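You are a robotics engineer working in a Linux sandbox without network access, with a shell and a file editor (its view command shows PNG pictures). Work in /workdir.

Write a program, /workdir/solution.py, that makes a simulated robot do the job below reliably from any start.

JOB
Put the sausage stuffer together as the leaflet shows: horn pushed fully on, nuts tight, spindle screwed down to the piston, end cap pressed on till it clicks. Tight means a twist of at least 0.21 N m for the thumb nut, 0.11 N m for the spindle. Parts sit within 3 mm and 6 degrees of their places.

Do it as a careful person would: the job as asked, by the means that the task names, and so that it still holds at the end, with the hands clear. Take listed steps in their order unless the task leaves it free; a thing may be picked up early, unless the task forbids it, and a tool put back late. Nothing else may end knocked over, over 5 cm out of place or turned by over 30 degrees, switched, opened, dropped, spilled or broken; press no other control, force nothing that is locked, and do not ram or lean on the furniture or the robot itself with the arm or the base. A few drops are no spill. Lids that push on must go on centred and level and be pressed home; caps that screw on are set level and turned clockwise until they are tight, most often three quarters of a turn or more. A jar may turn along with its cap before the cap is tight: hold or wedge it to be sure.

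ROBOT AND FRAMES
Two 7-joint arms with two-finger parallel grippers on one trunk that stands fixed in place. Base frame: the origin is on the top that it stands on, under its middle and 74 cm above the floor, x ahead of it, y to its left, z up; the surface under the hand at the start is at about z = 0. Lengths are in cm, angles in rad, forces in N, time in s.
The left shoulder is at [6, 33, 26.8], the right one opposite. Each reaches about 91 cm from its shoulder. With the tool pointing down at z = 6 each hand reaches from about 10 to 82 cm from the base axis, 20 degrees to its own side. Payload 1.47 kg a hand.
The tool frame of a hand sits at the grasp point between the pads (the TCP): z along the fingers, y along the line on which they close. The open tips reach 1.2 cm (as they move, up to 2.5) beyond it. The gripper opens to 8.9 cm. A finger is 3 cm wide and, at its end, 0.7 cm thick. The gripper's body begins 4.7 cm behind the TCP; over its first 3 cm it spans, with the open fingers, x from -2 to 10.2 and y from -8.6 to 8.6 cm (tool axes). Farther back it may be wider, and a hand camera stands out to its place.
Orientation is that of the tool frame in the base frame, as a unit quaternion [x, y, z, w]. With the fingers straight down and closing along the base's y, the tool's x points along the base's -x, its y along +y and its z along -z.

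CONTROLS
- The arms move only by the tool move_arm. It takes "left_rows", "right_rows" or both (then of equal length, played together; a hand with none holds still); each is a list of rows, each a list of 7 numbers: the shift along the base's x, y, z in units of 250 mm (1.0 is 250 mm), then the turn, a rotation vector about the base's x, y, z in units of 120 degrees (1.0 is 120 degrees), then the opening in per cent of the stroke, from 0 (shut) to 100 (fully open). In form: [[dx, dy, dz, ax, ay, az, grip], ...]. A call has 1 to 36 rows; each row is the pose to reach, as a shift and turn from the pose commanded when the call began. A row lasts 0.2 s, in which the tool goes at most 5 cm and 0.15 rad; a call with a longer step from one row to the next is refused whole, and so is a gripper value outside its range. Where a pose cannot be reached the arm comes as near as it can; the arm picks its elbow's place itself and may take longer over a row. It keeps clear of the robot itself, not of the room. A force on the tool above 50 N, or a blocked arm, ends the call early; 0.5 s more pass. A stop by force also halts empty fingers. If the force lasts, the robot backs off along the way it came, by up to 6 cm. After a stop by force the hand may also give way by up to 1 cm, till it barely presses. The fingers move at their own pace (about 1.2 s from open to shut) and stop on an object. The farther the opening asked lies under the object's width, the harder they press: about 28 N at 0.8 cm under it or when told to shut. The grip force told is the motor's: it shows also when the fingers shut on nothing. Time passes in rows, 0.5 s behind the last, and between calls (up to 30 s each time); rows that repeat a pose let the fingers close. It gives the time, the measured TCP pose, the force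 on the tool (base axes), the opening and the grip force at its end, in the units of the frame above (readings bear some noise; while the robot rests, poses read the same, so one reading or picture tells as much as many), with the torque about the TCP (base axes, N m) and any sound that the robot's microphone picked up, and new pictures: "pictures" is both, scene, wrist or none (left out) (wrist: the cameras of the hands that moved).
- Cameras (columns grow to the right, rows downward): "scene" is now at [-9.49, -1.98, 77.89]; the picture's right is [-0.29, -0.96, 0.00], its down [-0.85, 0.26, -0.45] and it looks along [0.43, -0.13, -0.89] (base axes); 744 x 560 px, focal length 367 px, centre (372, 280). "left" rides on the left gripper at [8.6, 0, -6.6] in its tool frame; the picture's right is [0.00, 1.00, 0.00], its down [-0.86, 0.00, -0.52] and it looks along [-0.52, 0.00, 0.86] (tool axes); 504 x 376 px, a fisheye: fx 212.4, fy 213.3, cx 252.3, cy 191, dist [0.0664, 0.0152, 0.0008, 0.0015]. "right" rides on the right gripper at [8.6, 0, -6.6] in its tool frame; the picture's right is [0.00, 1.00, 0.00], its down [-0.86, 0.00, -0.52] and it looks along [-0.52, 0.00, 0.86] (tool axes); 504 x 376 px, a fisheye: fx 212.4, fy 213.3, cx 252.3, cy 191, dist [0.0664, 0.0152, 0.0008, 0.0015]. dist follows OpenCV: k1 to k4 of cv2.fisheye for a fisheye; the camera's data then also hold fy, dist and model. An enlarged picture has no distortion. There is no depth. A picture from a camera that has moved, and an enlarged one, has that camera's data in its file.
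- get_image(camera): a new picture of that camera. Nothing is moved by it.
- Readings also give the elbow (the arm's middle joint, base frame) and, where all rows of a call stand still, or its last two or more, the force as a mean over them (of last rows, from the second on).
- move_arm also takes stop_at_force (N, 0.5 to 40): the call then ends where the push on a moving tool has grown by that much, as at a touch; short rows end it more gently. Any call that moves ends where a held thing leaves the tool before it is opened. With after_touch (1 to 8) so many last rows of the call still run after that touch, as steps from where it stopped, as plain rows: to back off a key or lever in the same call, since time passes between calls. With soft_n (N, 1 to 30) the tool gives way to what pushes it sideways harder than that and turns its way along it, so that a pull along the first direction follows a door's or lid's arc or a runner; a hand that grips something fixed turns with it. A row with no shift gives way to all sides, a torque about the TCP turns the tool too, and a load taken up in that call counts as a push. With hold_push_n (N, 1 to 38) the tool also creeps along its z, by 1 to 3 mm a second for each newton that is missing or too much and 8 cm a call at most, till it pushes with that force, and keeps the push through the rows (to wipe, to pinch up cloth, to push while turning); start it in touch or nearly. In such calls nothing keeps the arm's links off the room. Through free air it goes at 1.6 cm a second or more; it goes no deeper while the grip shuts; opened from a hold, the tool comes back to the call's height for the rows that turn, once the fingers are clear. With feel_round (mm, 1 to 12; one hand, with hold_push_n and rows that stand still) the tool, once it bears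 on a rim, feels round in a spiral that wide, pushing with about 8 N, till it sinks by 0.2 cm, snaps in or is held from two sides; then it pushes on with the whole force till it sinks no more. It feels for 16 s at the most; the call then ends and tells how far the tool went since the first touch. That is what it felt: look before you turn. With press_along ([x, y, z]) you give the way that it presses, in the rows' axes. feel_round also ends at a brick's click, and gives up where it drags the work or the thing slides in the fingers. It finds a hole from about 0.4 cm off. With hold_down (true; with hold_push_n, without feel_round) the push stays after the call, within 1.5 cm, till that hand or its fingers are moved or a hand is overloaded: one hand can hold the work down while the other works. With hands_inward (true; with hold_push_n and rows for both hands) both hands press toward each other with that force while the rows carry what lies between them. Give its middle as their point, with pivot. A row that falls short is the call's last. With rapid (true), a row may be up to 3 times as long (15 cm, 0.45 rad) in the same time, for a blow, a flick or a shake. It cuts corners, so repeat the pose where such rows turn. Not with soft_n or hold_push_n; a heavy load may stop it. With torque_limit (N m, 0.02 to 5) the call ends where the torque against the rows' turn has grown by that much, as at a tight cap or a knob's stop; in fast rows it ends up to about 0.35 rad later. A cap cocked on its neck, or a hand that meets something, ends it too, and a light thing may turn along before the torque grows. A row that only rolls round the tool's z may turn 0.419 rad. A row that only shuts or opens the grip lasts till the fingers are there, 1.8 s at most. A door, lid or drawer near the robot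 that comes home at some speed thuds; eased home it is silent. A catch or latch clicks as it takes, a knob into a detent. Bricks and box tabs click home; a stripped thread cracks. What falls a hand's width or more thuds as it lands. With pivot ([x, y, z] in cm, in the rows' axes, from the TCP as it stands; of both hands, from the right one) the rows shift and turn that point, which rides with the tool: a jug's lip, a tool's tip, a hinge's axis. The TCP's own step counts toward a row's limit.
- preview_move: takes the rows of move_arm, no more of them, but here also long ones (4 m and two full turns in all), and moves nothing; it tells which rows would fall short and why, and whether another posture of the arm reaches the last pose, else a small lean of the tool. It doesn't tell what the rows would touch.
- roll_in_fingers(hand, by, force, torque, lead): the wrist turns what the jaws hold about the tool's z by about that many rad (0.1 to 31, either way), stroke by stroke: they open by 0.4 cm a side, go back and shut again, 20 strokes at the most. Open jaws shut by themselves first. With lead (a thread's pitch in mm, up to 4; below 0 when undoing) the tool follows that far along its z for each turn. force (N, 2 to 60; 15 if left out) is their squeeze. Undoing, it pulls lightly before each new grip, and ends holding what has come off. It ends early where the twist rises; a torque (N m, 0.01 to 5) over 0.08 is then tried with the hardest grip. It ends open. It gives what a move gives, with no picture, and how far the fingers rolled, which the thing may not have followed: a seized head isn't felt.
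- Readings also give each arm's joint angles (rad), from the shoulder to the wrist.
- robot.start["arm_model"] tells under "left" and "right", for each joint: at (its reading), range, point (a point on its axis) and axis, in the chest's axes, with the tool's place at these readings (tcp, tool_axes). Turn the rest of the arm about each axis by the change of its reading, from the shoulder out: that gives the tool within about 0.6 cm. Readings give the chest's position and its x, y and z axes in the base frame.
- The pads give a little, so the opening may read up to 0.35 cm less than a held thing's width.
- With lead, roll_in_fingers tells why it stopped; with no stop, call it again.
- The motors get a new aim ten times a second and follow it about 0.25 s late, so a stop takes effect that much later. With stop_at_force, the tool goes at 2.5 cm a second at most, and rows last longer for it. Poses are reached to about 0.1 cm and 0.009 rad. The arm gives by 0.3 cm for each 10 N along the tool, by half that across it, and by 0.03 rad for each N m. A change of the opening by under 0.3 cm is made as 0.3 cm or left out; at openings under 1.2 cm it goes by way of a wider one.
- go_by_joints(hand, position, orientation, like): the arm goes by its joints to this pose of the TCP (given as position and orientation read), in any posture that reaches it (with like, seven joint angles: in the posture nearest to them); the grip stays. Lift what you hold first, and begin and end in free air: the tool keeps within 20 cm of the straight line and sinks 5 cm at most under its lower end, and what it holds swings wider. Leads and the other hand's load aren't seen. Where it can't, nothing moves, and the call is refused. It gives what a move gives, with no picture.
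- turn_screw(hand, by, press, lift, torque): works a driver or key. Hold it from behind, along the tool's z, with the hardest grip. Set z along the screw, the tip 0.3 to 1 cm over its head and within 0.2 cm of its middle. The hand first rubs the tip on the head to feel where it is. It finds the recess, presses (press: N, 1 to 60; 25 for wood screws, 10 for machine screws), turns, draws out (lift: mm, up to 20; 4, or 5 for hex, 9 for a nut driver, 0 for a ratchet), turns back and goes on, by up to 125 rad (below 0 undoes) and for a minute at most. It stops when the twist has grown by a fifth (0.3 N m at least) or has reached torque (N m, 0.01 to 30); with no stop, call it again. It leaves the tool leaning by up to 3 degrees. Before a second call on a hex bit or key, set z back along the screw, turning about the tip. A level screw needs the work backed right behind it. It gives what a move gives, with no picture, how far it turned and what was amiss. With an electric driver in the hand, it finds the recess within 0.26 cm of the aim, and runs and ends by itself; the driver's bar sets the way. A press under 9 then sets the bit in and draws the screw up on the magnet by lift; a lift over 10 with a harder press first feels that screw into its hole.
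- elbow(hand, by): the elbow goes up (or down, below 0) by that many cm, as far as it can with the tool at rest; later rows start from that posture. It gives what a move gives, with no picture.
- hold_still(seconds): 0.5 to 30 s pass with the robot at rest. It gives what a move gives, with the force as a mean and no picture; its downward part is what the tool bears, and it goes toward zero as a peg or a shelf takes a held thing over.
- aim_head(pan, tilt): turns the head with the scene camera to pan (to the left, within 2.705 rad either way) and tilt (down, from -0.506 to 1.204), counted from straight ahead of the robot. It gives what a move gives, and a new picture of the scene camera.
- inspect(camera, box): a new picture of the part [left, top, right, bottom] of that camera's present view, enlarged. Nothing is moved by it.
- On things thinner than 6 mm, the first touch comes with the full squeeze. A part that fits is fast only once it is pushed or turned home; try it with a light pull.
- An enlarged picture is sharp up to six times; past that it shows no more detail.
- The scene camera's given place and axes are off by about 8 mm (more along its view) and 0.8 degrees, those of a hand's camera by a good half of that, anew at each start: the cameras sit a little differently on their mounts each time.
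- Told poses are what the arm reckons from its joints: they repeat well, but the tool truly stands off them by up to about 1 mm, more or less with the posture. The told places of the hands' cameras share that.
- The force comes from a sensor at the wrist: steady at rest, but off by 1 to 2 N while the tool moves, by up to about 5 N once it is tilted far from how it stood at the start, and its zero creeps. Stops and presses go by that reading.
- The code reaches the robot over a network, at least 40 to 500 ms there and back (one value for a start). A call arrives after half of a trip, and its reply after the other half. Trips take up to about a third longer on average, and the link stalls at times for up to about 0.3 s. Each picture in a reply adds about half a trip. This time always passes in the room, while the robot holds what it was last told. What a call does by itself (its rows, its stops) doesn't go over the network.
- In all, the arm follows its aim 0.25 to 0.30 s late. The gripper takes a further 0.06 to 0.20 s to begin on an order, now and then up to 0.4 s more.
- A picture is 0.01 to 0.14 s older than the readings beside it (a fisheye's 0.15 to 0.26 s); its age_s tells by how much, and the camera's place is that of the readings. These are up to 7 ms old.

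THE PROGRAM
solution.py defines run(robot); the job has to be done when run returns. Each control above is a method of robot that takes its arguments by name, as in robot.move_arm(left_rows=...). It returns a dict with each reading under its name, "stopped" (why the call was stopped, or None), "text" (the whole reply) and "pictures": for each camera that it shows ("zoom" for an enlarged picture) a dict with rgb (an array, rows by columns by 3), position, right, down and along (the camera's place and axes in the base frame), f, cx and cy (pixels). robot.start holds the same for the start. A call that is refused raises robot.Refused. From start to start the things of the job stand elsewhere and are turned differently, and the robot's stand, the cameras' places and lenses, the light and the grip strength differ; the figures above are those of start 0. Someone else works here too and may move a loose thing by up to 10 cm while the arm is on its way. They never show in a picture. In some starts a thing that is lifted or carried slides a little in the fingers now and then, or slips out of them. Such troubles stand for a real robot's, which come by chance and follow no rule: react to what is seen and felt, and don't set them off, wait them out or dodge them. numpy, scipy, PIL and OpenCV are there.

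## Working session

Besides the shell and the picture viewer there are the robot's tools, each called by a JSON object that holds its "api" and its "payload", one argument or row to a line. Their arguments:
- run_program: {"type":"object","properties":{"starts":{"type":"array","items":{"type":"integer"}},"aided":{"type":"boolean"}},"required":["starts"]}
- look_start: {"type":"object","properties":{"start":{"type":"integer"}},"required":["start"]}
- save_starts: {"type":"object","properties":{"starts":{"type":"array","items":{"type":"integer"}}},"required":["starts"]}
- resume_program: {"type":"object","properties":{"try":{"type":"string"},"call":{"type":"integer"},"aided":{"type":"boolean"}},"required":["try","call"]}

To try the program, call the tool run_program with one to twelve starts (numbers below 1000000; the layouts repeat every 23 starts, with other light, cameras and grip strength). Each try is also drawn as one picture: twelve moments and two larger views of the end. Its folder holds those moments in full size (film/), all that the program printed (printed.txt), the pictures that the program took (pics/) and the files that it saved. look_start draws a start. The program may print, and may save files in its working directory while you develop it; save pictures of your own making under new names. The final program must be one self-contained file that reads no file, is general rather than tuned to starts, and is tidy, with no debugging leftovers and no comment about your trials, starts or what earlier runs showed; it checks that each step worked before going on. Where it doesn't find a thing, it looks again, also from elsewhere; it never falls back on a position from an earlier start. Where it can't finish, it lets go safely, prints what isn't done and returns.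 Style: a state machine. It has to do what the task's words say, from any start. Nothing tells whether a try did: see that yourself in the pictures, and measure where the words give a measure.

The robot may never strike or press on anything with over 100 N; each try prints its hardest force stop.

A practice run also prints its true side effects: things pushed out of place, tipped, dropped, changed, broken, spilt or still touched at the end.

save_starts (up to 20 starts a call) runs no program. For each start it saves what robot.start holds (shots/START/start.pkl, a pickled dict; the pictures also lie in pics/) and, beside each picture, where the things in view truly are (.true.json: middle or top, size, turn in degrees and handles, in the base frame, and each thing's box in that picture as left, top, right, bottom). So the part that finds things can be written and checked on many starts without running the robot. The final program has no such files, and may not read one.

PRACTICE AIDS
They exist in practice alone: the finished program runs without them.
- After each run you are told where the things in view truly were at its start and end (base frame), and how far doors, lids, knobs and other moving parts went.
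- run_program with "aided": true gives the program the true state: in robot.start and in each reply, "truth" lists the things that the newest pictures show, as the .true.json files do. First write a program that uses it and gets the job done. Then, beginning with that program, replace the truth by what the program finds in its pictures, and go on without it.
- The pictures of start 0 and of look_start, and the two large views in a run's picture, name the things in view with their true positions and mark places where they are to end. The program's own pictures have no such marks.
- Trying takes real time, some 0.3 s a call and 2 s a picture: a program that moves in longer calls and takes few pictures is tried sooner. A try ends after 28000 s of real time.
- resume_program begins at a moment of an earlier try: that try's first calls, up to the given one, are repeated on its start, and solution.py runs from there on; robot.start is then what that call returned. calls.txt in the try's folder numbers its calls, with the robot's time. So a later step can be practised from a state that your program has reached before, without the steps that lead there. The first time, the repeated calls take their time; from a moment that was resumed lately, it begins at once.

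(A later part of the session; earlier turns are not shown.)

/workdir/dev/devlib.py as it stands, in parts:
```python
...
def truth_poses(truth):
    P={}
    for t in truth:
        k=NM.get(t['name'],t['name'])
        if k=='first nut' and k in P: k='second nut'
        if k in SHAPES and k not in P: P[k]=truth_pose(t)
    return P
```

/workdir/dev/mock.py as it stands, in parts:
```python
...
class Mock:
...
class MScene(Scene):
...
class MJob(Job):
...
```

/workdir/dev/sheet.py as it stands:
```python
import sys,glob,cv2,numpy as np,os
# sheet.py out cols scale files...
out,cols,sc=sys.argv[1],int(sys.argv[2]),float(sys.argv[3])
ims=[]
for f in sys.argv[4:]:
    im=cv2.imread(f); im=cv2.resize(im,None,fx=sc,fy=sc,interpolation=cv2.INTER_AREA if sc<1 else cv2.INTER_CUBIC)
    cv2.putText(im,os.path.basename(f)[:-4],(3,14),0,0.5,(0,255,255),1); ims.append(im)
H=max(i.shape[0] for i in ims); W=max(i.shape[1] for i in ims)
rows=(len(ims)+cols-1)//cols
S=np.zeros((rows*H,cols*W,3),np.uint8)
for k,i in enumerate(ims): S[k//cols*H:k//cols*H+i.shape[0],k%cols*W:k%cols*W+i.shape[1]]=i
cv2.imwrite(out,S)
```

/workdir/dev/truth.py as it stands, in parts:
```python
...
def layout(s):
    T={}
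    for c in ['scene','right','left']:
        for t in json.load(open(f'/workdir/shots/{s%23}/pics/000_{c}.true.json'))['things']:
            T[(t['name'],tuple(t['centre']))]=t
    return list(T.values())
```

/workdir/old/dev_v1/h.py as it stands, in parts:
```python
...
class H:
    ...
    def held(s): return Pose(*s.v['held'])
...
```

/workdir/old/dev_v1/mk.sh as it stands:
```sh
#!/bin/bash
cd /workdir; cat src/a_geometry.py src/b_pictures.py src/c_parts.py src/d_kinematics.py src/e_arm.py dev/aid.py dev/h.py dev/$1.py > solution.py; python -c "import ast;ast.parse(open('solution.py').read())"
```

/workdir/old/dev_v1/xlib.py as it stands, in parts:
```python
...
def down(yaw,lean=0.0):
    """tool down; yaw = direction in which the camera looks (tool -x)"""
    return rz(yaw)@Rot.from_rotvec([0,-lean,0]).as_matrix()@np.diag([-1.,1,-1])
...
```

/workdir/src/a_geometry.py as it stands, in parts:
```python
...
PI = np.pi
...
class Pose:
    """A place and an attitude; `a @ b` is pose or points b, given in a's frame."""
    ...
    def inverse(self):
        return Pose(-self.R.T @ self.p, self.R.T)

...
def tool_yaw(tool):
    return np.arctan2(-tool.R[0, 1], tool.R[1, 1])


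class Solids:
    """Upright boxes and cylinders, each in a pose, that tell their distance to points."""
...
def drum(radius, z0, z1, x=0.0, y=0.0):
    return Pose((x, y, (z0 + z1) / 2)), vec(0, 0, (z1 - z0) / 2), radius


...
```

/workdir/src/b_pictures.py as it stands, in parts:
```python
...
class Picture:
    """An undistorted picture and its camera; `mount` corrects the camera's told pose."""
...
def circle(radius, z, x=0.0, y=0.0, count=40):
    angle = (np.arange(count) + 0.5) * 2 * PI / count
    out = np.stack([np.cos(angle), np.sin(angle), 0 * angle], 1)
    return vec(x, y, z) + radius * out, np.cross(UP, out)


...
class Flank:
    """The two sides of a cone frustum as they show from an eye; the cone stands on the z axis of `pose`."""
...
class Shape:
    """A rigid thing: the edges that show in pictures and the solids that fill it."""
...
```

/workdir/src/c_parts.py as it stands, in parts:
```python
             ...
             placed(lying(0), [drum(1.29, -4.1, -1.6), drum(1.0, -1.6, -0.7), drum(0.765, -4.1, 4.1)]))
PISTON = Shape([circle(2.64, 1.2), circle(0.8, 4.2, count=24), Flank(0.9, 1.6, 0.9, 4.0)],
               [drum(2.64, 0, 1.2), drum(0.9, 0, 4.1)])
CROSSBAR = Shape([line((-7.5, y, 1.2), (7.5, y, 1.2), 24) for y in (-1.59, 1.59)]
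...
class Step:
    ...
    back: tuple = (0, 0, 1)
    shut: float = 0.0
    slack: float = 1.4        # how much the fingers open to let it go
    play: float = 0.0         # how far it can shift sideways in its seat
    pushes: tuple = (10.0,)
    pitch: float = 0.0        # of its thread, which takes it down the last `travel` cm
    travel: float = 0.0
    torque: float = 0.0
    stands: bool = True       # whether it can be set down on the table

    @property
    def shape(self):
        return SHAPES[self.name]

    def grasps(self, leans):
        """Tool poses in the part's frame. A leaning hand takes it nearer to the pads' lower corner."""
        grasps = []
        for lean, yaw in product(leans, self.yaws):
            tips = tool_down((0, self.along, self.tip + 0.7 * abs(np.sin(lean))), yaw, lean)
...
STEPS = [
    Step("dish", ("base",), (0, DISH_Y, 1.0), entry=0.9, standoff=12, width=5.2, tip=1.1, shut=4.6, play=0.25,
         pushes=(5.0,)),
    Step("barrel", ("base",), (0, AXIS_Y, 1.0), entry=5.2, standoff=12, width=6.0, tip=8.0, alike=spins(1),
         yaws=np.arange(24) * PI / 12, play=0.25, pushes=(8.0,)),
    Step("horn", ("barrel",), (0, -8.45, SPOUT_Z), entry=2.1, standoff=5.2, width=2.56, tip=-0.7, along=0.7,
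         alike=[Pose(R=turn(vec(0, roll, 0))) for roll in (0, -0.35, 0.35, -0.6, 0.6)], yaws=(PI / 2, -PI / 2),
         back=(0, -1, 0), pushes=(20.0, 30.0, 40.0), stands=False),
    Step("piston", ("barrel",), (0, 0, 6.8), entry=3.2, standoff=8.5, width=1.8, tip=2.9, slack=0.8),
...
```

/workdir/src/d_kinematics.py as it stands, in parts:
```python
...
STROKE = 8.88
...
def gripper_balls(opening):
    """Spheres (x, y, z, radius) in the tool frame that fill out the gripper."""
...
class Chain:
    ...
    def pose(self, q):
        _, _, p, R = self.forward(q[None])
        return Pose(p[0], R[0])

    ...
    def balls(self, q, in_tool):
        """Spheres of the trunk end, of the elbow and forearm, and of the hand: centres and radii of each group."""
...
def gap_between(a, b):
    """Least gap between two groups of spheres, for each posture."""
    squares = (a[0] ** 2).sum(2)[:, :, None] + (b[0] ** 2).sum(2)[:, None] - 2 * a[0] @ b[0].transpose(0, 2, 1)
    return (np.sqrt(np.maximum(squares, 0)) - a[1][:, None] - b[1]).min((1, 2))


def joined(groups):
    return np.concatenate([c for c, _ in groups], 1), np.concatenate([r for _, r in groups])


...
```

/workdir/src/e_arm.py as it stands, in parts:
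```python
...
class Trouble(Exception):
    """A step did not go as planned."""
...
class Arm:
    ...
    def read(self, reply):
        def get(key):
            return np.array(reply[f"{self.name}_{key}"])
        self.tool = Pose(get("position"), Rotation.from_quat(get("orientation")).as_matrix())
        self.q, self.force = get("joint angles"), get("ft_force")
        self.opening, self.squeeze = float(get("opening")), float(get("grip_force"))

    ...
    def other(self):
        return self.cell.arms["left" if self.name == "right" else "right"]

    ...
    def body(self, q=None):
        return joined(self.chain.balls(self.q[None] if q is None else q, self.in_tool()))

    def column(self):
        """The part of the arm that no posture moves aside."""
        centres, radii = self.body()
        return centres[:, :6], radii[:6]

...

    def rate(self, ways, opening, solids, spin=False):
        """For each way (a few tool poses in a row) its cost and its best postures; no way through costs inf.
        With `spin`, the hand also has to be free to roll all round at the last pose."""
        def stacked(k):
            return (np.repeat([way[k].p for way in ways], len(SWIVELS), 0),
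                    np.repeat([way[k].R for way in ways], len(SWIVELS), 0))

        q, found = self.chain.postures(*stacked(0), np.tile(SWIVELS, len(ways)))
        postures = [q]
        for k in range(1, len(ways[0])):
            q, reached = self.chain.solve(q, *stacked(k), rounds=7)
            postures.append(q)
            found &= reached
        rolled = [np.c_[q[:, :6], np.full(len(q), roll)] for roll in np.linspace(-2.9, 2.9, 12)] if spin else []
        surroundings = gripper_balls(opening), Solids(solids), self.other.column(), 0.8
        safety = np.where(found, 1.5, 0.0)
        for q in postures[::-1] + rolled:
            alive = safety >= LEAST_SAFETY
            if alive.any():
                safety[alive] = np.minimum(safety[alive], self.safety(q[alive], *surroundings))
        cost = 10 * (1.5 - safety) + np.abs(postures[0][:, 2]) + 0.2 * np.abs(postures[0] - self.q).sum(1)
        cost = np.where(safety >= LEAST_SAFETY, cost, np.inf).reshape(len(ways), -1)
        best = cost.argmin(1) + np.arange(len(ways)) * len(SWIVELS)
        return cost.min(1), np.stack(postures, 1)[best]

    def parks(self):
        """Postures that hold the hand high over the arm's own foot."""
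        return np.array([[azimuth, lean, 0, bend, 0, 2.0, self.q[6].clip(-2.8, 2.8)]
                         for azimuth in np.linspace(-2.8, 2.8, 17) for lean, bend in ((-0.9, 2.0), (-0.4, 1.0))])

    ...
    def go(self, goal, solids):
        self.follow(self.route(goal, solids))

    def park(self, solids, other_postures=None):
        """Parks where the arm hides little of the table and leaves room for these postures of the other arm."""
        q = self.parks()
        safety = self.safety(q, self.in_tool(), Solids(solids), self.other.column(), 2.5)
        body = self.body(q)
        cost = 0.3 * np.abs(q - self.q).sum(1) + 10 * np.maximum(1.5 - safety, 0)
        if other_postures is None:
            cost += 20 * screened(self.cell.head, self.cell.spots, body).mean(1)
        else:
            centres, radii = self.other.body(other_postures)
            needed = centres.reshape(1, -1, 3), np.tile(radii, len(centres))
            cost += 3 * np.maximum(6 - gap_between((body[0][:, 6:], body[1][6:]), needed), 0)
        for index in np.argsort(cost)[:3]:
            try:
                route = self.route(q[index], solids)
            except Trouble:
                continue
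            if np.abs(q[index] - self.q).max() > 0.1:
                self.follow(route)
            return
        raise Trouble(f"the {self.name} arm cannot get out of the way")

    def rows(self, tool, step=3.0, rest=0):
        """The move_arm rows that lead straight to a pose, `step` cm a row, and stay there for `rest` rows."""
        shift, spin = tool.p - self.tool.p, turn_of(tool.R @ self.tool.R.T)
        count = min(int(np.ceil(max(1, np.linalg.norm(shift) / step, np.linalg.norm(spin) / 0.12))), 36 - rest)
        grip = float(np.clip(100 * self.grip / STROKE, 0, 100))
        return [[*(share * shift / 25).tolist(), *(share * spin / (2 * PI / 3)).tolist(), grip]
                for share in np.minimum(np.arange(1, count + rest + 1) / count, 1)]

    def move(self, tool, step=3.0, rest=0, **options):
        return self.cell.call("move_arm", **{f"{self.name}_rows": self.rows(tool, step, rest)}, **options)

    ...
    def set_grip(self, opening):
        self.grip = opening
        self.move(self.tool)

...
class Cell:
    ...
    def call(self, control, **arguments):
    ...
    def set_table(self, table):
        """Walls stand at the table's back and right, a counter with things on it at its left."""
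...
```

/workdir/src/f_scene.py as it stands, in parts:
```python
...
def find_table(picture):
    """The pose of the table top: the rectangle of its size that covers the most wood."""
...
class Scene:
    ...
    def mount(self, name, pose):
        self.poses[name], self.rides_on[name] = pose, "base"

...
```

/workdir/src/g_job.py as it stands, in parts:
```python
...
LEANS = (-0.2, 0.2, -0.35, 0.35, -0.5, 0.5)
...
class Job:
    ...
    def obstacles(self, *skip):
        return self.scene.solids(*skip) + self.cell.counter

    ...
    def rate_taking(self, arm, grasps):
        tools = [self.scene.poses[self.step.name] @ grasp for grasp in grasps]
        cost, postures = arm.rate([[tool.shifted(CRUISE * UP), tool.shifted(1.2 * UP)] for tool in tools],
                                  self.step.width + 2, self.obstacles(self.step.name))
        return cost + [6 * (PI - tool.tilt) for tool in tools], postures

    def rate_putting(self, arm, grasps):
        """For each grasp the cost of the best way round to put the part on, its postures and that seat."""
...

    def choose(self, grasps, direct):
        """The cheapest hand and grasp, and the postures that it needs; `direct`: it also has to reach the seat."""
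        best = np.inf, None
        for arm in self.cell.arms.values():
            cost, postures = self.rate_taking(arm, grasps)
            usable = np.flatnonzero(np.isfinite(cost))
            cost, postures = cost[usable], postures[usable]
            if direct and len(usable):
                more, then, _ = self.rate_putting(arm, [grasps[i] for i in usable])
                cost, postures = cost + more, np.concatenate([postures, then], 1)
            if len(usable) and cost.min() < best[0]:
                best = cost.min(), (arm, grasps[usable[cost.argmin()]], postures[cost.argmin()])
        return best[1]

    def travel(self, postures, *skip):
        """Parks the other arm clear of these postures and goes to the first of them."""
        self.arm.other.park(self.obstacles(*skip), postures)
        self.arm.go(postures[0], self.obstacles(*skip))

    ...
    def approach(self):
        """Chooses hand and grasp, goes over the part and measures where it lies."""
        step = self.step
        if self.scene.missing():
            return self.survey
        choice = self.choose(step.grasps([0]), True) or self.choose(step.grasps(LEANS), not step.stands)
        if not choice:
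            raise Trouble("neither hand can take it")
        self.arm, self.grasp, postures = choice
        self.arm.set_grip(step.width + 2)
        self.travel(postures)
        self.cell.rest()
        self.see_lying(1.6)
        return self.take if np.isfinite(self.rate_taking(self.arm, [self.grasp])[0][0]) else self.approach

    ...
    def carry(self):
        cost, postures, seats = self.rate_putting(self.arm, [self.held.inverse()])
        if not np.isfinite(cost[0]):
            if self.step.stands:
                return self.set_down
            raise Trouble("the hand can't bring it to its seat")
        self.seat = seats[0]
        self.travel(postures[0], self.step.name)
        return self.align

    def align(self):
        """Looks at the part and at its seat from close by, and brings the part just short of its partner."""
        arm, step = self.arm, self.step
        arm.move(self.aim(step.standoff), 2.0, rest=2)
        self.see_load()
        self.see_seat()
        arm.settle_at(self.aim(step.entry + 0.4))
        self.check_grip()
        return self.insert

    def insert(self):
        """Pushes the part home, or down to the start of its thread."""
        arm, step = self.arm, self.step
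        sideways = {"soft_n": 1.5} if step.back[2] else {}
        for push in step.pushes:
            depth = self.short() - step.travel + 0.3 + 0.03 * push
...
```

```bash
cd /workdir; for s in 4 0 1; do echo "=== $s"; awk '/horn approach/{f=1} f' runs/023_start$s/log.txt | cut -c1-250 | head -42; done
```

```text
=== 4
#88 t=123 real=104 horn approach right
   #96 see_lying sup 0.94 d [ 0.15 -0.03  0.  ] [0.  0.  0.3] at [34.34 27.32  2.67] -78.7
#96 t=138 real=113 horn take left
   #97 move_arm left {'stop_at_force': 8} ->  [35.08 29.42  7.79] F [0.6, 0.4, 0.2] M [-0.05, 0.07, -0.03] open 4.52 0.0
   #98 see_lying sup 0.93 d [-0.02 -0.01  0.  ] [0. 0. 0.] at [34.33 27.34  2.67] -78.7
   #99 move_arm left {'stop_at_force': 8} ->  [34.53 28.11  4.56] F [0.9, 0.3, 0.3] M [-0.03, 0.11, -0.04] open 4.52 0.1
#101 t=150 real=123 horn carry left
#105 t=160 real=133 horn align left
   #107 see_load sup 0.84 d [ 0.   -0.02 -0.  ] [ 0.  -0.1 -0.1] at [20.08  4.8   5.22] -8.2
   #108 see_seat sup 0.59 d [-0.01 -0.04 -0.  ] [-0.   0.   0.1] at [23.23  4.59  5.22] -93.3
#110 t=164 real=138 horn insert left
   #111 move_arm left {'stop_at_force': 20.0} ->  row 13 (left hand): force [24.98  4.51  7.18] F [-1.1, -0.4, -0.6] M [0.05, 0.04, 0.02] open 2.45 28.1
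   #112 move_arm left {'stop_at_force': 30.0} ->  [25.82  4.43  7.22] F [-23.9, 1.1, 9.2] M [0.02, 0.44, 0.1] open 2.39 28.2
   #114 see_load sup 0.63 d [ 0.09  0.   -0.09] [-0.  -0.7  0.7] at [25.36  4.49  5.29] -12.9
#114 t=171 real=148 horn release left
   #117 see_on_seat sup 0.53 d [0.   0.18 0.  ] [0. 0. 0.] at [25.5   4.45  5.22] -93.3
#117 t=175 real=152 piston approach left
   #121 see_lying sup 0.90 d [-0.08 -0.05  0.  ] [0. 0. 0.] at [ 17.84 -11.63   0.  ] -125.0
#121 t=179 real=155 piston take left
   #122 move_arm left {'stop_at_force': 8} ->  [ 17.87 -11.63   8.94] F [-0.1, 0.1, 0.5] M [-0.01, -0.03, 0.01] open 3.67 0.0
   #123 see_lying sup 0.85 d [0. 0. 0.] [0. 0. 0.] at [ 17.84 -11.63   0.  ] -125.0
   #124 move_arm left {'stop_at_force': 8} ->  [ 17.8  -11.61   5.39] F [-0.3, -0.1, 0.3] M [0.01, -0.06, 0.0] open 3.67 0.0
#126 t=190 real=162 piston carry left
#128 t=193 real=165 piston align left
   #130 see_load sup 0.67 d [-0.02  0.01 -0.04] [-0.  -0.5 -0. ] at [33.71  3.97 19.65] 5.6
   #131 see_seat sup 0.87 d [-0.01  0.1  -0.02] [0.  0.  1.4] at [33.85  3.98 11.  ] -91.9
#132 t=196 real=169 piston insert left
   #133 move_arm left {'stop_at_force': 10.0, 'soft_n': 1.5} ->  row 18 (left hand): force [33.85  3.89 13.19] F [-0.5, 0.2, 0.9] M [0.0, -0.05, 0.0] open 1.8 28.4
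   #135 see_load sup 0.55 d [ 0.02 -0.02  0.03] [-0.   0.3  0. ] at [33.83  3.85 11.06] 10.4
#135 t=201 real=175 piston release left
   #138 see_on_seat sup 0.19 d [0. 0. 0.] [0. 0. 0.] at [33.86  3.98  7.81] -91.9
   TROUBLE it doesn't sit on its seat
#138 t=204 real=178 piston recover left
#139 t=205 real=178 piston approach left
#139 t=205 real=178 piston survey left
#149 t=210 real=186 piston approach left
   #154 see_lying sup 0.48 d [-0.05  0.04  0.  ] [0. 0. 0.] at [33.91  3.91  7.8 ] -91.8
   TROUBLE it isn't where it was
#154 t=218 real=190 piston recover left
#155 t=219 real=191 piston approach left
#155 t=219 real=191 piston survey left
#165 t=224 real=199 piston approach left
=== 0
#93 t=129 real=116 horn approach right
   #99 see_lying sup 0.97 d [ 0.12 -0.    0.  ] [0.  0.  0.6] at [31.22 13.8   2.67] -95.4
#99 t=138 real=122 horn take right
   #100 move_arm right {'stop_at_force': 8} ->  [29.89 15.66  7.68] F [0.5, 0.2, -0.1] M [-0.02, 0.06, -0.03] open 4.52 0.0
   #101 see_lying sup 0.93 d [-0.02  0.07  0.  ] [ 0.  0. -0.] at [31.29 13.81  2.67] -95.5
   #102 move_arm right {'stop_at_force': 8} ->  [31.58 14.61  4.71] F [0.5, 0.3, 0.0] M [-0.02, 0.06, -0.04] open 4.52 0.0
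#104 t=150 real=133 horn carry right
#107 t=154 real=137 horn align right
   #109 see_load sup 0.87 d [-0.   -0.02 -0.02] [0.  0.5 1.9] at [23.47 -6.56  5.63] 4.1
   #110 see_seat sup 0.52 d [-0.13  0.03 -0.03] [ 0.  -0.  -0.4] at [25.36 -6.44  5.24] -90.1
#113 t=160 real=145 horn insert right
   #114 move_arm right {'stop_at_force': 20.0} ->  row 10 (right hand): force [26.34 -6.43  7.47] F [-0.3, -0.1, -0.1] M [0.03, 0.06, 0.03] open 2.36 28.1
   #115 move_arm right {'stop_at_force': 30.0} ->  row 7 (right hand): force [26.46 -6.47  7.48] F [-0.6, 0.3, 0.0] M [0.07, 0.1, 0.07] open 2.36 27.8
   #116 move_arm right {'stop_at_force': 40.0} ->  [28.25 -6.36  7.5 ] F [-20.9, -0.4, 6.4] M [0.02, 0.31, -0.02] open 2.36 28.1
   #118 see_load sup 0.25 d [-0.03  0.01 -0.03] [-0.   0.2 -0.7] at [29.25 -6.32  5.71] 0.3
   #119 see_load sup 0.66 d [-0.05  0.02  0.27] [ -0.  -18.4   0.3] at [29.4  -6.3   5.44] 1.8
#119 t=168 real=161 horn release right
   #122 see_on_seat sup 0.26 d [0.   0.07 0.  ] [0. 0. 0.] at [27.53 -6.44  5.24] -90.1
   TROUBLE it doesn't sit on its seat
#122 t=172 real=165 horn recover right
#123 t=174 real=165 horn approach right
#123 t=174 real=165 horn survey right
#135 t=180 real=175 horn approach right
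   #140 see_lying sup 0.79 d [-0.04 -0.57  0.08] [ 1.7 -1.  -0.1] at [27.7  -6.33  4.8 ] -88.0
#140 t=188 real=179 horn take right
   #141 move_arm right {'stop_at_force': 8} ->  [27.17 -6.37 10.11] F [0.3, 0.1, -0.2] M [-0.01, 0.04, 0.01] open 4.56 0.1
   #142 see_lying sup 0.59 d [-0.06 -0.02 -0.03] [-0.8  0.5  0.1] at [27.68 -6.26  4.79] -87.6
   #143 move_arm right {'stop_at_force': 8} ->  [27.98 -6.23  6.74] F [0.3, 0.1, -0.2] M [-0.01, 0.05, 0.01] open 4.56 0.0
#145 t=200 real=190 horn carry right
#146 t=201 real=191 horn align right
   #148 see_load sup 0.87 d [ 0.04 -0.    0.17] [-0.   3.   1.1] at [22.94 -6.5   4.79] 12.1
   #149 see_seat sup 0.25 d [ 0.06  0.4  -0.02] [-0.   0.   1.3] at [25.75 -6.49  5.2 ] -88.8
   TROUBLE the barrel isn't where it was
#149 t=204 real=195 horn recover right
#151 t=206 real=199 horn survey right
#163 t=213 real=213 horn carry right
#167 t=221 real=221 horn align right
   #169 see_load sup 0.92 d [-0.06  0.01 -0.01] [-0.   0.  -0.2] at [24.79 -6.18  5.19] -15.2
   #170 see_seat sup 0.49 d [0.17 0.11 0.06] [-0.   0.   0.8] at [27.18 -6.35  5.22] -90.5
#171 t=225 real=227 horn insert right
   #172 move_arm right {'stop_at_force': 20.0} ->  [30.1  -6.33  7.19] F [-17.0, 0.7, 5.6] M [0.01, 0.31, -0.07] open 2.6 27.6
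   #174 see_load sup 0.93 d [ 0.05 -0.01  0.07] [ 0.  -1.3  0.2] at [30.15 -6.34  5.04] -6.1
=== 1
#91 t=129 real=114 horn approach right
   #96 see_lying sup 0.94 d [-0.01  0.05  0.  ] [ 0.   0.  -0.2] at [37.61  3.65  2.67] -60.2
#96 t=136 real=120 horn take right
   #97 move_arm right {'stop_at_force': 8} ->  [37.63  5.92  7.69] F [-0.4, 0.2, -0.7] M [-0.06, -0.06, 0.03] open 4.6 0.1
   #98 see_lying sup 0.97 d [0.01 0.   0.  ] [0. 0. 0.] at [37.62  3.64  2.67] -60.2
   #99 move_arm right {'stop_at_force': 8} ->  [37.6   4.45  4.6 ] F [-0.3, -0.1, -0.8] M [-0.03, -0.04, 0.03] open 4.6 0.1
#101 t=150 real=129 horn carry right
#103 t=153 real=133 horn align right
   #105 see_load sup 0.84 d [-0.07 -0.02 -0.07] [ 0.   0.9 -0.1] at [ 19.77 -16.83   5.23] -2.3
   #106 see_seat sup 0.59 d [-0.09 -0.09 -0.01] [ 0.   0.  -0.4] at [ 22.77 -16.93   5.23] -93.3
#109 t=159 real=140 horn insert right
   #110 move_arm right {'stop_at_force': 20.0} ->  row 9 (right hand): force [ 23.72 -17.12   7.09] F [0.1, -0.2, -2.1] M [-0.02, 0.16, -0.01] open 2.17 28.2
   #111 move_arm right {'stop_at_force': 30.0} ->  [ 25.33 -17.24   7.05] F [-23.1, 2.7, 7.9] M [0.04, 0.33, 0.04] open 2.17 27.6
   #113 see_load sup 0.39 d [-0.15 -0.01 -0.14] [ 0.  -0.4 -1.2] at [ 25.08 -17.27   5.1 ] 4.4
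   #114 see_load sup 0.82 d [-0.43  0.02  0.3 ] [  0.  -18.6  -0.1] at [ 25.22 -17.26   4.58] -114.5
#114 t=166 real=152 horn release right
   #117 see_on_seat sup 0.14 d [0.   0.19 0.  ] [0. 0. 0.] at [ 25.06 -17.06   5.22] -93.3
   TROUBLE it doesn't sit on its seat
#117 t=170 real=155 horn recover right
#118 t=172 real=156 horn approach right
#118 t=172 real=156 horn survey right
#127 t=174 real=163 horn approach right
   #135 see_lying sup 0.88 d [-0.01  0.06 -0.01] [-0.8  0.5  0.1] at [ 25.39 -17.27   4.65] -90.5
#135 t=188 real=171 horn take left
   #136 move_arm left {'stop_at_force': 8} ->  [ 25.08 -17.28   9.95] F [-0.1, -0.6, 0.0] M [0.09, -0.02, 0.03] open 4.56 0.1
   #137 see_lying sup 0.83 d [ 0.02 -0.1  -0.09] [-0.8  0.4 -0.3] at [ 25.31 -17.26   4.54] -90.6
   #138 move_arm left {'stop_at_force': 8} ->  [ 25.74 -17.27   6.42] F [0.1, -0.5, -0.1] M [0.08, 0.02, 0.02] open 4.56 0.0
#140 t=200 real=181 horn carry left
#141 t=202 real=183 horn align left
   #142 move_arm left {} ->  row 4 (left hand): the force on the tool passed its limit at 68 N (the readings are from after the stop) [ 20.96 -18.11  15.51] F [1.6, -0.4, 0.7] M [0.09, -0.02, 0.01] open 2.53 28.5
   #143 see_load sup 0.12 d [-0.04  0.03 -0.13] [ 0.  -0.2  0.5] at [ 21.   -18.21  13.55] 87.7
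   #144 see_load sup 0.17 d [-0.01  0.05 -0.15] [0.  6.3 0.4] at [ 21.01 -18.24  13.58] 161.1
   TROUBLE it doesn't show in the fingers
#144 t=203 real=188 horn recover left
#145 t=205 real=191 horn carry left
#146 t=206 real=193 horn align left
   #148 see_load sup 0.14 d [ 0.07  0.01 -0.12] [ 0.   0.4 -0.8] at [ 20.51 -16.86   5.04] -39.9
   #149 see_load sup 0.22 d [ 0.22  0.08 -0.35] [ 0.1 -6.6 -2.1] at [ 20.63 -16.93   5.28] 131.3
   TROUBLE it doesn't show in the fingers
#149 t=208 real=198 horn recover left
#151 t=211 real=201 horn carry left
#152 t=212 real=202 horn align left
```

```bash
cd /workdir; python dev/sheet.py pics/s.png 5 0.7 runs/023_start0/v01{09,10,18,19,22,40}* runs/023_start1/v01{05,06,13,17}* runs/023_start4/v01{07,08,14,17,30,31,35,38,54}*
```

```text
(no output)
```

View /workdir/pics/s.png

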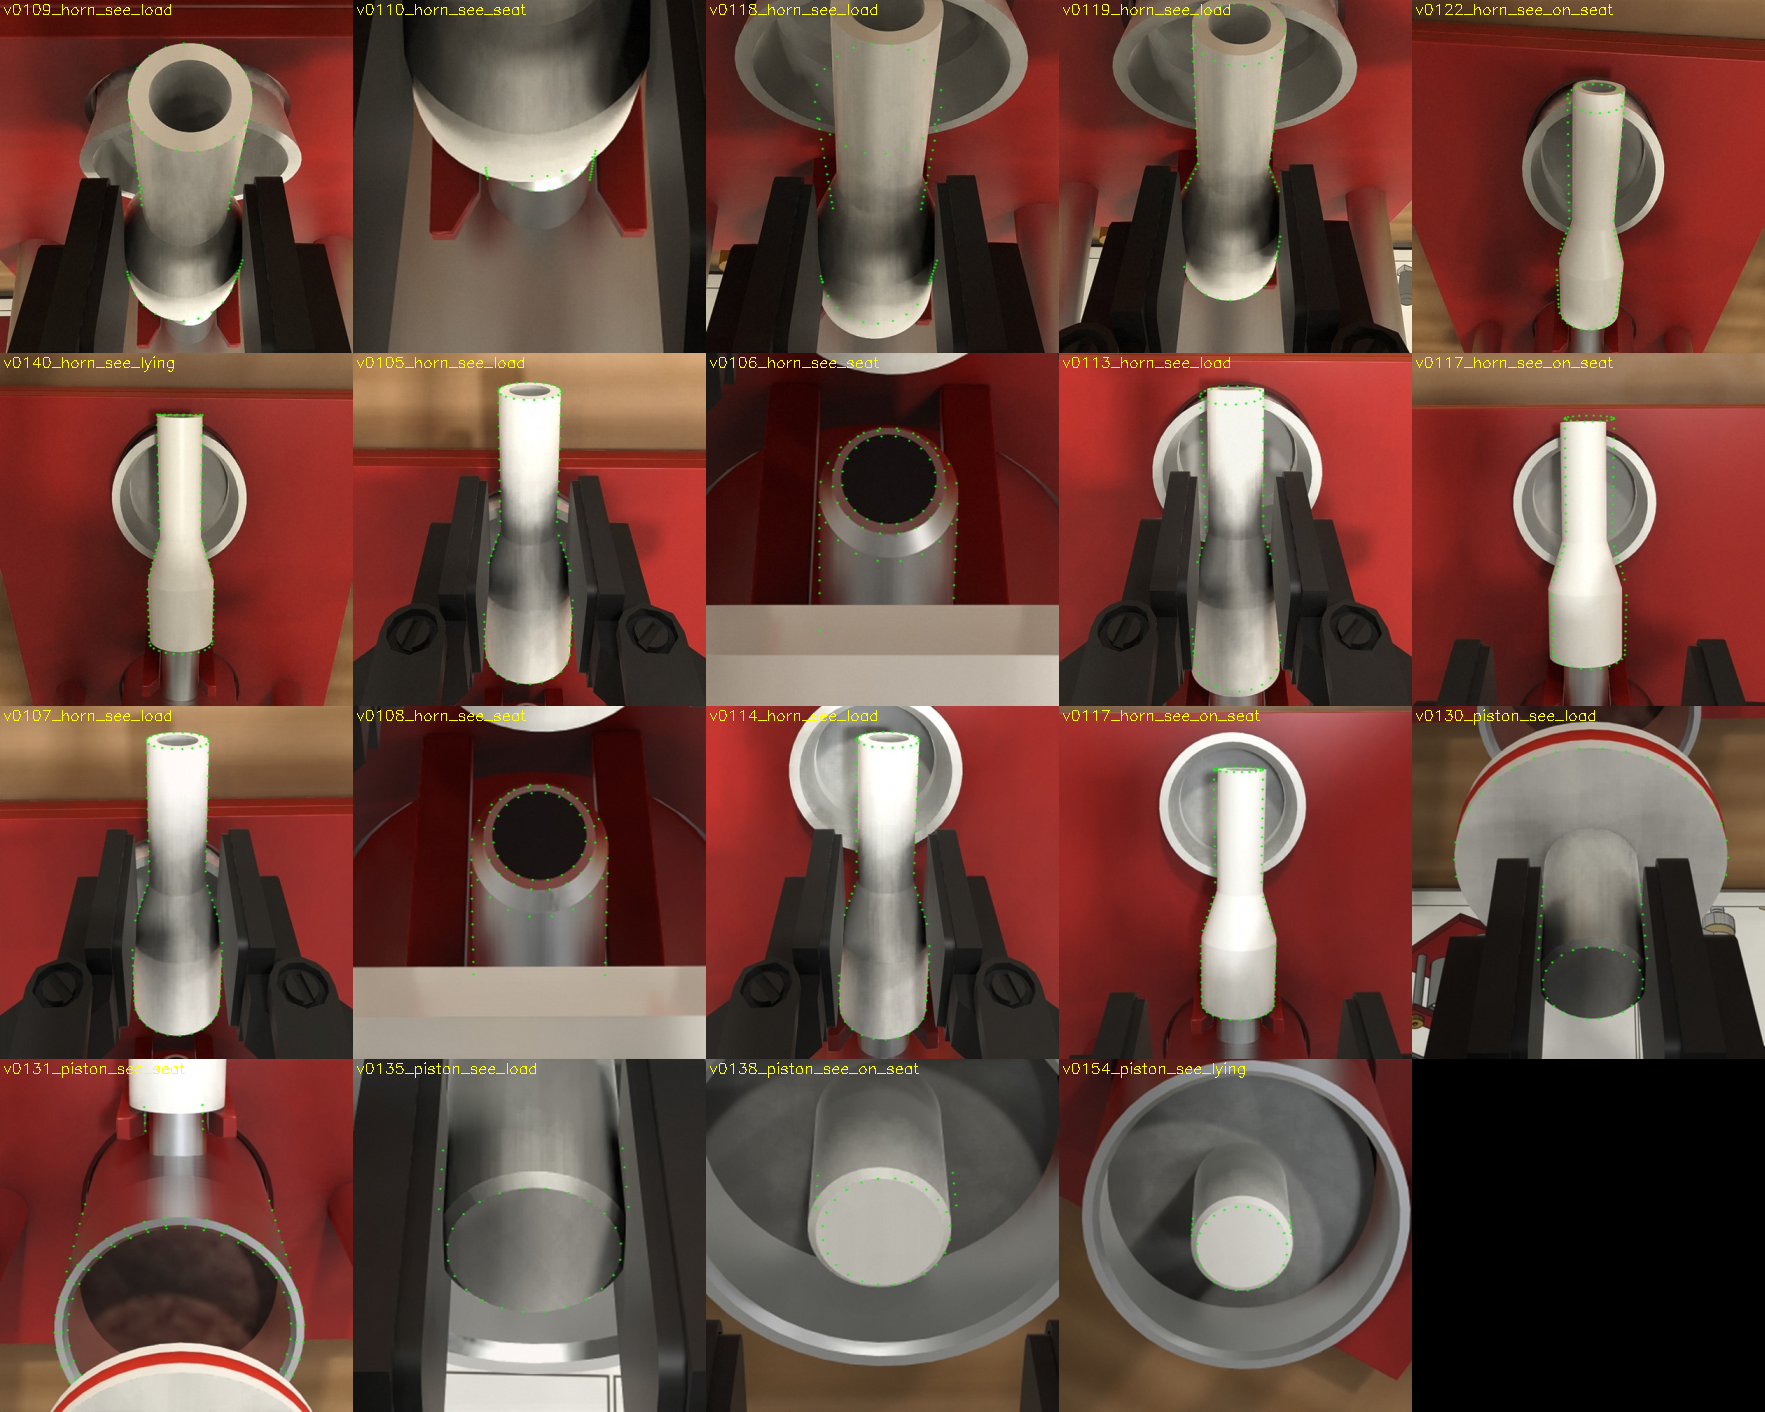

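```bash
cd /workdir
python dev/sheet.py pics/s.png 3 1.0 runs/023_start1/film/*.png 2>/dev/null; ls runs/023_start1/film; grep -n "" runs/023_start1/log.txt | sed -n 1,45p | cut -c1-200
```

```text
00_0s.png
01_10s.png
02_27s.png
03_45s.png
04_68s.png
05_86s.png
06_105s.png
07_125s.png
08_151s.png
09_174s.png
10_197s.png
11_220s.png
1:#0 t=0 real=0 dish survey 
2:#11 t=7 real=10 dish calibrate 
3:   #15 calibrate sup 0.79 d [-0.34 -0.49  0.55] [-0.4  0.5  0.3] at [ 29.03 -17.54   0.55] -92.7
4:#25 t=27 real=25 dish calibrate left
5:   #32 calibrate sup 0.84 d [-0.46 -0.05 -0.68] [ 0.1 -0.  -0.4] at [ 28.83 -16.93  -0.68] -92.9
6:#42 t=49 real=41 dish approach right
7:   #47 see_lying sup 0.93 d [ 0.01 -0.06  0.  ] [0. 0. 0.] at [ 30.61 -53.02   0.  ] -72.0
8:#47 t=56 real=45 dish take right
9:   #48 move_arm right {'stop_at_force': 8} ->  [ 30.59 -53.02   6.83] F [0.1, 0.4, -0.3] M [-0.06, 0.02, 0.0] open 7.2 0.2
10:   #49 see_lying sup 0.92 d [-0.01 -0.02  0.  ] [0. 0. 0.] at [ 30.59 -53.01   0.  ] -72.0
11:   #50 move_arm right {'stop_at_force': 8} ->  [ 30.53 -53.     3.3 ] F [0.3, 0.1, -0.3] M [-0.01, 0.04, 0.0] open 7.2 0.1
12:#52 t=68 real=53 dish carry right
13:#54 t=71 real=56 dish align right
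14:   #56 see_load sup 0.84 d [-0.03 -0.01  0.02] [-0.4  0.2  0. ] at [ 22.61 -17.03  14.49] -114.1
15:   #57 see_seat sup 0.82 d [-0.02  0.03  0.01] [0. 0. 0.] at [ 22.59 -16.98   1.91] -2.9
16:#60 t=78 real=62 dish insert right
17:   #61 move_arm right {'stop_at_force': 5.0, 'soft_n': 1.5} ->  row 8 (right hand): force [ 22.64 -16.95   4.32] F [-0.1, 0.2, 0.1] M [-0.04, 0.02, 0.0] open 5.11 15.6
18:   #63 see_load sup 0.85 d [ 0.02 -0.    0.01] [-0.2 -0.3  0. ] at [ 22.61 -16.95   2.48] -144.6
19:#63 t=81 real=66 dish release right
20:   #66 see_on_seat sup 0.95 d [ 0.03  0.04 -0.02] [0. 0. 0.] at [ 22.62 -16.94   0.99] -2.9
21:#66 t=84 real=69 barrel approach right
22:   #72 see_lying sup 0.87 d [-0.03 -0.04  0.  ] [ 0.   0.  -0.3] at [ 30.51 -37.14   0.  ] 83.7
23:#72 t=93 real=76 barrel take right
24:   #73 move_arm right {'stop_at_force': 8} ->  [ 30.47 -37.06  13.58] F [0.1, 0.3, -0.4] M [-0.04, 0.02, 0.0] open 8.0 0.0
25:   #74 see_lying sup 0.86 d [-0.01 -0.02  0.  ] [ 0.   0.  -0.1] at [ 30.53 -37.15   0.  ] 83.6
26:   #75 move_arm right {'stop_at_force': 8} ->  [ 30.55 -37.16  10.07] F [0.1, 0.1, -0.2] M [-0.02, 0.02, 0.0] open 8.0 0.0
27:#77 t=107 real=86 barrel carry right
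28:#79 t=114 real=95 barrel align right
29:   #81 see_load sup 0.57 d [-0.05 -0.01  0.12] [-0.2 -0.8 -0.2] at [ 33.32 -17.52  21.34] -0.8
30:   #82 see_seat sup 0.75 d [0.03 0.02 0.  ] [0.  0.  0.1] at [ 33.4  -17.55   6.21] -92.8
31:#85 t=119 real=103 barrel insert right
32:   #86 move_arm right {'stop_at_force': 8.0, 'soft_n': 1.5} ->  row 26 (right hand): force [ 33.38 -17.56  11.11] F [0.1, -0.4, -2.7] M [0.0, -0.03, 0.01] open 5.93 27.6
33:   #88 see_load sup 0.84 d [ 0.13 -0.04 -0.1 ] [ 0.2 -0.3  0.5] at [ 33.27 -17.46   9.53] 27.4
34:#88 t=126 real=111 barrel release right
35:   #91 see_on_seat sup 0.76 d [-0.03 -0.05 -0.02] [0.  0.  0.2] at [ 33.34 -17.51   0.99] -92.6
36:#91 t=129 real=114 horn approach right
37:   #96 see_lying sup 0.94 d [-0.01  0.05  0.  ] [ 0.   0.  -0.2] at [37.61  3.65  2.67] -60.2
38:#96 t=136 real=120 horn take right
39:   #97 move_arm right {'stop_at_force': 8} ->  [37.63  5.92  7.69] F [-0.4, 0.2, -0.7] M [-0.06, -0.06, 0.03] open 4.6 0.1
40:   #98 see_lying sup 0.97 d [0.01 0.   0.  ] [0. 0. 0.] at [37.62  3.64  2.67] -60.2
41:   #99 move_arm right {'stop_at_force': 8} ->  [37.6   4.45  4.6 ] F [-0.3, -0.1, -0.8] M [-0.03, -0.04, 0.03] open 4.6 0.1
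42:#101 t=150 real=129 horn carry right
43:#103 t=153 real=133 horn align right
44:   #105 see_load sup 0.84 d [-0.07 -0.02 -0.07] [ 0.   0.9 -0.1] at [ 19.77 -16.83   5.23] -2.3
45:   #106 see_seat sup 0.59 d [-0.09 -0.09 -0.01] [ 0.   0.  -0.4] at [ 22.77 -16.93   5.23] -93.3
```

```bash
cd /workdir; python - <<'EOF'
def sub(f,a,b):
    s=open(f).read(); assert s.count(a)==1,(f,a,s.count(a)); open(f,'w').write(s.replace(a,b,1))
g='src/g_job.py'; c='src/c_parts.py'; e='src/e_arm.py'
sub(c,"PISTON = Shape([circle(2.64, 1.2), circle(0.8, 4.2, count=24), Flank(0.9, 1.6, 0.9, 4.0)],\n               [drum(2.64, 0, 1.2), drum(0.9, 0, 4.1)])",
 "PISTON = Shape([circle(2.64, 1.2), circle(0.8, 4.2, count=16), circle(0.9, 4.1, count=24), Flank(0.9, 1.6, 0.9, 4.0)],\n               [drum(2.64, 0, 1.2), drum(0.9, 0, 4.1), drum(0.8, 0, 4.2)])")
sub(c,"    stands: bool = True       # whether it can be set down on the table\n","    stands: bool = True       # whether it can be set down on the table\n    braced: bool = False      # whether the other hand has to hold its partner meanwhile\n")
sub(c,"""yaws=(PI / 2, -PI / 2),
         back=(0, -1, 0), pushes=(20.0, 30.0, 40.0), stands=False),""","""yaws=(PI / 2,),
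         back=(0, -1, 0), pushes=(20.0, 30.0, 40.0), stands=False, braced=True),""")
sub(e,"""    def rate(self, ways, opening, solids, spin=False):""","""    def rate(self, ways, opening, solids, spin=False, beside=None):""")
sub(e,"""        With `spin`, the hand also has to be free to roll all round at the last pose.\"\"\"""","""        With `spin`, the hand also has to be free to roll all round at the last pose; `beside` is the room that
        the other arm takes meanwhile.\"\"\"""")
sub(e,"Solids(solids), self.other.column(), 0.8","Solids(solids), beside or self.other.column(), 0.8")
sub(e,"""    def column(self):""","""    def swept(self, postures, opening):
        \"\"\"The room that the arm takes in all of these postures.\"\"\"
        centres, radii = joined(self.chain.balls(postures, gripper_balls(opening)))
        return centres.reshape(1, -1, 3), np.tile(radii, len(centres))

    def column(self):""")
sub(e,"""            centres, radii = self.other.body(other_postures)
            needed = centres.reshape(1, -1, 3), np.tile(radii, len(centres))
""","""            needed = self.other.swept(other_postures, STROKE)
""")
sub(g,"""    def choose(self, grasps, direct):""","""    def rate_bracing(self, arm, postures):
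        \"\"\"The other hand's cheapest hold on the partner while `arm` is in these postures: cost, postures, grasp.\"\"\"
        step = self.step
        partner = next(other for other in STEPS if other.name == step.partners[0])
        grasps = partner.grasps((0.3, 0.5, 0.7, -0.3, -0.5))
        tools = [self.scene.poses[partner.name] @ grasp for grasp in grasps]
        cost, holds = arm.other.rate([[tool @ Pose((0, 0, -back)) for back in (10, 5, 0)] for tool in tools],
                                     partner.width + 1.6, self.obstacles(partner.name, step.name),
                                     beside=arm.swept(postures, step.width + step.slack))
        cost += [4 * (PI - tool.tilt) for tool in tools]
        return cost.min(), holds[cost.argmin()], grasps[cost.argmin()]

    def choose(self, grasps, direct):""")
sub(g,"""                cost, postures = cost + more, np.concatenate([postures, then], 1)
""","""                cost, postures = cost + more, np.concatenate([postures, then], 1)
                for rank, i in enumerate(np.argsort(cost) if self.step.braced else []):
                    cost[i] += self.rate_bracing(arm, then[i])[0] if rank < 6 and np.isfinite(cost[i]) else np.inf
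""")
sub(g,"""        choice = self.choose(step.grasps([0]), True) or self.choose(step.grasps(LEANS), not step.stands)
""","""        if step.stands:
            choice = self.choose(step.grasps([0]), True) or self.choose(step.grasps(LEANS), False)
        else:
            choice = self.choose(step.grasps((0,) + LEANS), True)
""")
sub(g,"""        self.travel(postures[0], self.step.name)
        return self.align
""","""        self.travel(postures[0], self.step.name)
        return self.brace if self.step.braced else self.align

    def brace(self):
        \"\"\"The other hand grips the partner and presses it down.\"\"\"
        name, helper = self.step.partners[0], self.arm.other
        cost, postures, grasp = self.rate_bracing(self.arm, self.rate_putting(self.arm, [self.held.inverse()])[1][0])
        if not np.isfinite(cost):
            raise Trouble(f"the other hand can't get at the {name}")
        helper.set_grip(7.6)
        helper.go(postures[0], self.obstacles(self.step.name))
        tool = self.scene.poses[name] @ grasp
        helper.move(tool, 1.0, rest=1, stop_at_force=8)
        helper.set_grip(0)
        self.cell.call("move_arm", **{f"{helper.name}_rows": helper.rows(helper.tool, rest=8)},
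                       hold_push_n=20, hold_down=True, press_along=[0, 0, -1])
        return self.align
""")
EOF
cat > dev/t2.py <<'EOF'
exec(open('/workdir/dev/mock.py').read().split("if __name__")[0])
for n in map(int,sys.argv[1:]):
    r=Mock(n); j=MJob(r); j.scene=MScene(j.cell); r.width=lambda:j.step.width
    j.cell.set_table(find_table(Picture(r.start['pictures']['scene']))); j.scene.poses=truth_poses(layout(n))
    for s in STEPS[:2]: j.scene.mount(s.name,j.scene.poses['base']@Pose(s.seat))
    j.todo=STEPS[2:]; t=time.time(); ch=j.choose(j.step.grasps((0,)+LEANS),True)
    if not ch: print(n,'NONE'); continue
    arm,g,q=ch; c,h,hg=j.rate_bracing(arm,q[2:]); P=j.scene.poses['barrel']
    T=arm.chain.pose(q[-1]); H=hg
    print(n,arm.name,'horn tool z in barrel',(P.R.T@T.R[:,2]).round(2),'hold cost',round(c,1),'z',H.R[:,2].round(2),'yaw',round(np.degrees(tool_yaw(H))),'gap',gap_between(arm.swept(q[2:],4),arm.other.swept(h,7.6)).round(1),'swivel',q[-1,2],h[-1,2],'t',round(time.time()-t,1),flush=True)
EOF
export OMP_NUM_THREADS=1; (timeout 250 python dev/t2.py 0 1 2 3 4 5 6 7 8 9 10 11 > /tmp/a.txt &  timeout 250 python dev/t2.py 12 13 14 15 16 17 18 19 20 21 22 > /tmp/b.txt; wait); cat /tmp/a.txt /tmp/b.txt
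```

```text
0 right horn tool z in barrel [ 0.    0.48 -0.88] hold cost 3.5 z [ 0.26 -0.15 -0.96] yaw 150 gap [2.7] swivel 0.0 0.0 t 3.4
1 left horn tool z in barrel [-0.    0.48 -0.88] hold cost 4.0 z [ 0.26 -0.15 -0.96] yaw 150 gap [2.7] swivel 0.7 -0.35 t 3.0
2 NONE
3 right horn tool z in barrel [-0.22  0.48 -0.85] hold cost 5.2 z [ 0.26 -0.15 -0.96] yaw -30 gap [2.3] swivel 0.0 0.0 t 3.3
4 right horn tool z in barrel [-0.    0.34 -0.94] hold cost 7.1 z [ 0.21 -0.21 -0.96] yaw -45 gap [2.4] swivel 0.0 0.0 t 3.1
5 NONE
6 right horn tool z in barrel [ 0.    0.48 -0.88] hold cost 3.8 z [ 0.26 -0.15 -0.96] yaw 150 gap [2.7] swivel 0.0 0.0 t 3.1
7 NONE
8 NONE
9 left horn tool z in barrel [ 0.    0.48 -0.88] hold cost 3.7 z [ 0.26 -0.15 -0.96] yaw 150 gap [2.7] swivel 0.0 0.0 t 3.6
10 NONE
11 right horn tool z in barrel [ 0.    0.48 -0.88] hold cost 3.3 z [ 0.26 -0.15 -0.96] yaw -30 gap [2.7] swivel 0.0 0.0 t 3.0
12 right horn tool z in barrel [ 0.    0.34 -0.94] hold cost 7.2 z [-0.21 -0.21 -0.96] yaw -135 gap [2.4] swivel 0.0 0.0 t 3.0
13 right horn tool z in barrel [-0.    0.48 -0.88] hold cost 3.3 z [ 0.26 -0.15 -0.96] yaw 150 gap [2.7] swivel -0.35 0.0 t 3.0
14 right horn tool z in barrel [ 0.    0.48 -0.88] hold cost 3.4 z [ 0.26 -0.15 -0.96] yaw 150 gap [2.7] swivel 0.0 0.0 t 3.1
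15 right horn tool z in barrel [ 0.34  0.2  -0.92] hold cost 9.0 z [-0.21 -0.21 -0.96] yaw -135 gap [1.7] swivel -0.7 0.0 t 2.8
16 NONE
17 right horn tool z in barrel [ 0.    0.48 -0.88] hold cost 3.1 z [-0.26 -0.15 -0.96] yaw 30 gap [2.7] swivel 0.0 0.0 t 3.1
18 NONE
19 left horn tool z in barrel [-0.22  0.48 -0.85] hold cost 5.6 z [ 0.26 -0.15 -0.96] yaw -30 gap [2.3] swivel 0.0 0.0 t 1.8
20 NONE
21 right horn tool z in barrel [ 0.    0.48 -0.88] hold cost 3.5 z [ 0.26 -0.15 -0.96] yaw 150 gap [2.7] swivel 0.0 0.0 t 3.5
22 NONE
```

```bash
cd /workdir; cat > dev/t2.py <<'EOF'
exec(open('/workdir/dev/mock.py').read().split("if __name__")[0])
for n in map(int,sys.argv[1:]):
    r=Mock(n); j=MJob(r); j.scene=MScene(j.cell); r.width=lambda:j.step.width
    j.cell.set_table(find_table(Picture(r.start['pictures']['scene']))); j.scene.poses=P=truth_poses(layout(n))
    for s in STEPS[:2]: j.scene.mount(s.name,j.scene.poses['base']@Pose(s.seat))
    j.todo=STEPS[2:]; G=j.step.grasps((0,)+LEANS)
    print(n,'base',P['base'].p[:2].round(),round(np.degrees(P['base'].yaw)),'horn',P['horn'].p[:2].round(),round(np.degrees(P['horn'].yaw)),end=' | ')
    for arm in j.cell.arms.values():
        a=j.rate_taking(arm,G)[0]; b,q,_=j.rate_putting(arm,G); ok=np.isfinite(a+b)
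        hs=[j.rate_bracing(arm,q[i])[0] for i in np.flatnonzero(np.isfinite(b))[::2]]
        alone=j.rate_bracing(arm,arm.parks()[[16,17]])[0]
        print(arm.name,'take',np.isfinite(a).sum(),'put',np.isfinite(b).sum(),'both',ok.sum(),'hold ok',np.isfinite(hs).sum(),'/',len(hs),'alone',round(alone,1),end=' | ')
    print(flush=True)
EOF
export OMP_NUM_THREADS=1; (timeout 250 python dev/t2.py 2 5 7 8 10 > /tmp/a.txt &  timeout 250 python dev/t2.py 16 18 20 22 19 > /tmp/b.txt; wait); cat /tmp/a.txt /tmp/b.txt
```

```text
2 base [38. 13.] -93 horn [28. 34.] -90 | left take 8 put 35 both 8 hold ok 6 / 18 alone 1.7 | right take 2 put 35 both 2 hold ok 6 / 18 alone 1.7 | 
5 base [21. 14.] -88 horn [25. 38.] -70 | left take 9 put 31 both 9 hold ok 9 / 16 alone 1.7 | right take 0 put 31 both 0 hold ok 3 / 16 alone 1.9 | 
7 base [29. 12.] -83 horn [26. 33.] -79 | left take 9 put 35 both 9 hold ok 6 / 18 alone 1.7 | right take 2 put 35 both 2 hold ok 6 / 18 alone 1.9 | 
8 base [16. 10.] -92 horn [22. 31.] -86 | left take 7 put 35 both 7 hold ok 6 / 18 alone 1.8 | right take 2 put 23 both 2 hold ok 0 / 12 alone 1.8 | 
10 base [20.  9.] -86 horn [26. 33.] -61 | left take 9 put 25 both 9 hold ok 0 / 13 alone 1.8 | right take 2 put 28 both 1 hold ok 0 / 14 alone 1.9 | 
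16 base [22. -3.] -84 horn [25. 22.] -80 | left take 9 put 23 both 9 hold ok 0 / 12 alone 1.7 | right take 5 put 21 both 4 hold ok 3 / 11 alone 1.8 | 
18 base [ 23. -13.] 133 horn [10.  6.] -50 | left take 3 put 35 both 3 hold ok 6 / 18 alone 2.5 | right take 6 put 35 both 6 hold ok 6 / 18 alone 1.7 | 
20 base [29.  3.] -93 horn [21. 23.] -74 | left take 4 put 34 both 4 hold ok 5 / 17 alone 1.7 | right take 4 put 35 both 4 hold ok 6 / 18 alone 1.7 | 
22 base [34. 12.] 2 horn [32. 38.] -66 | left take 10 put 35 both 10 hold ok 0 / 18 alone 1.5 | right take 0 put 35 both 0 hold ok 6 / 18 alone 2.0 | 
19 base [30. 14.] -88 horn [38. 35.] -84 | left take 12 put 35 both 12 hold ok 6 / 18 alone 1.7 | right take 0 put 35 both 0 hold ok 6 / 18 alone 1.7 | 
```

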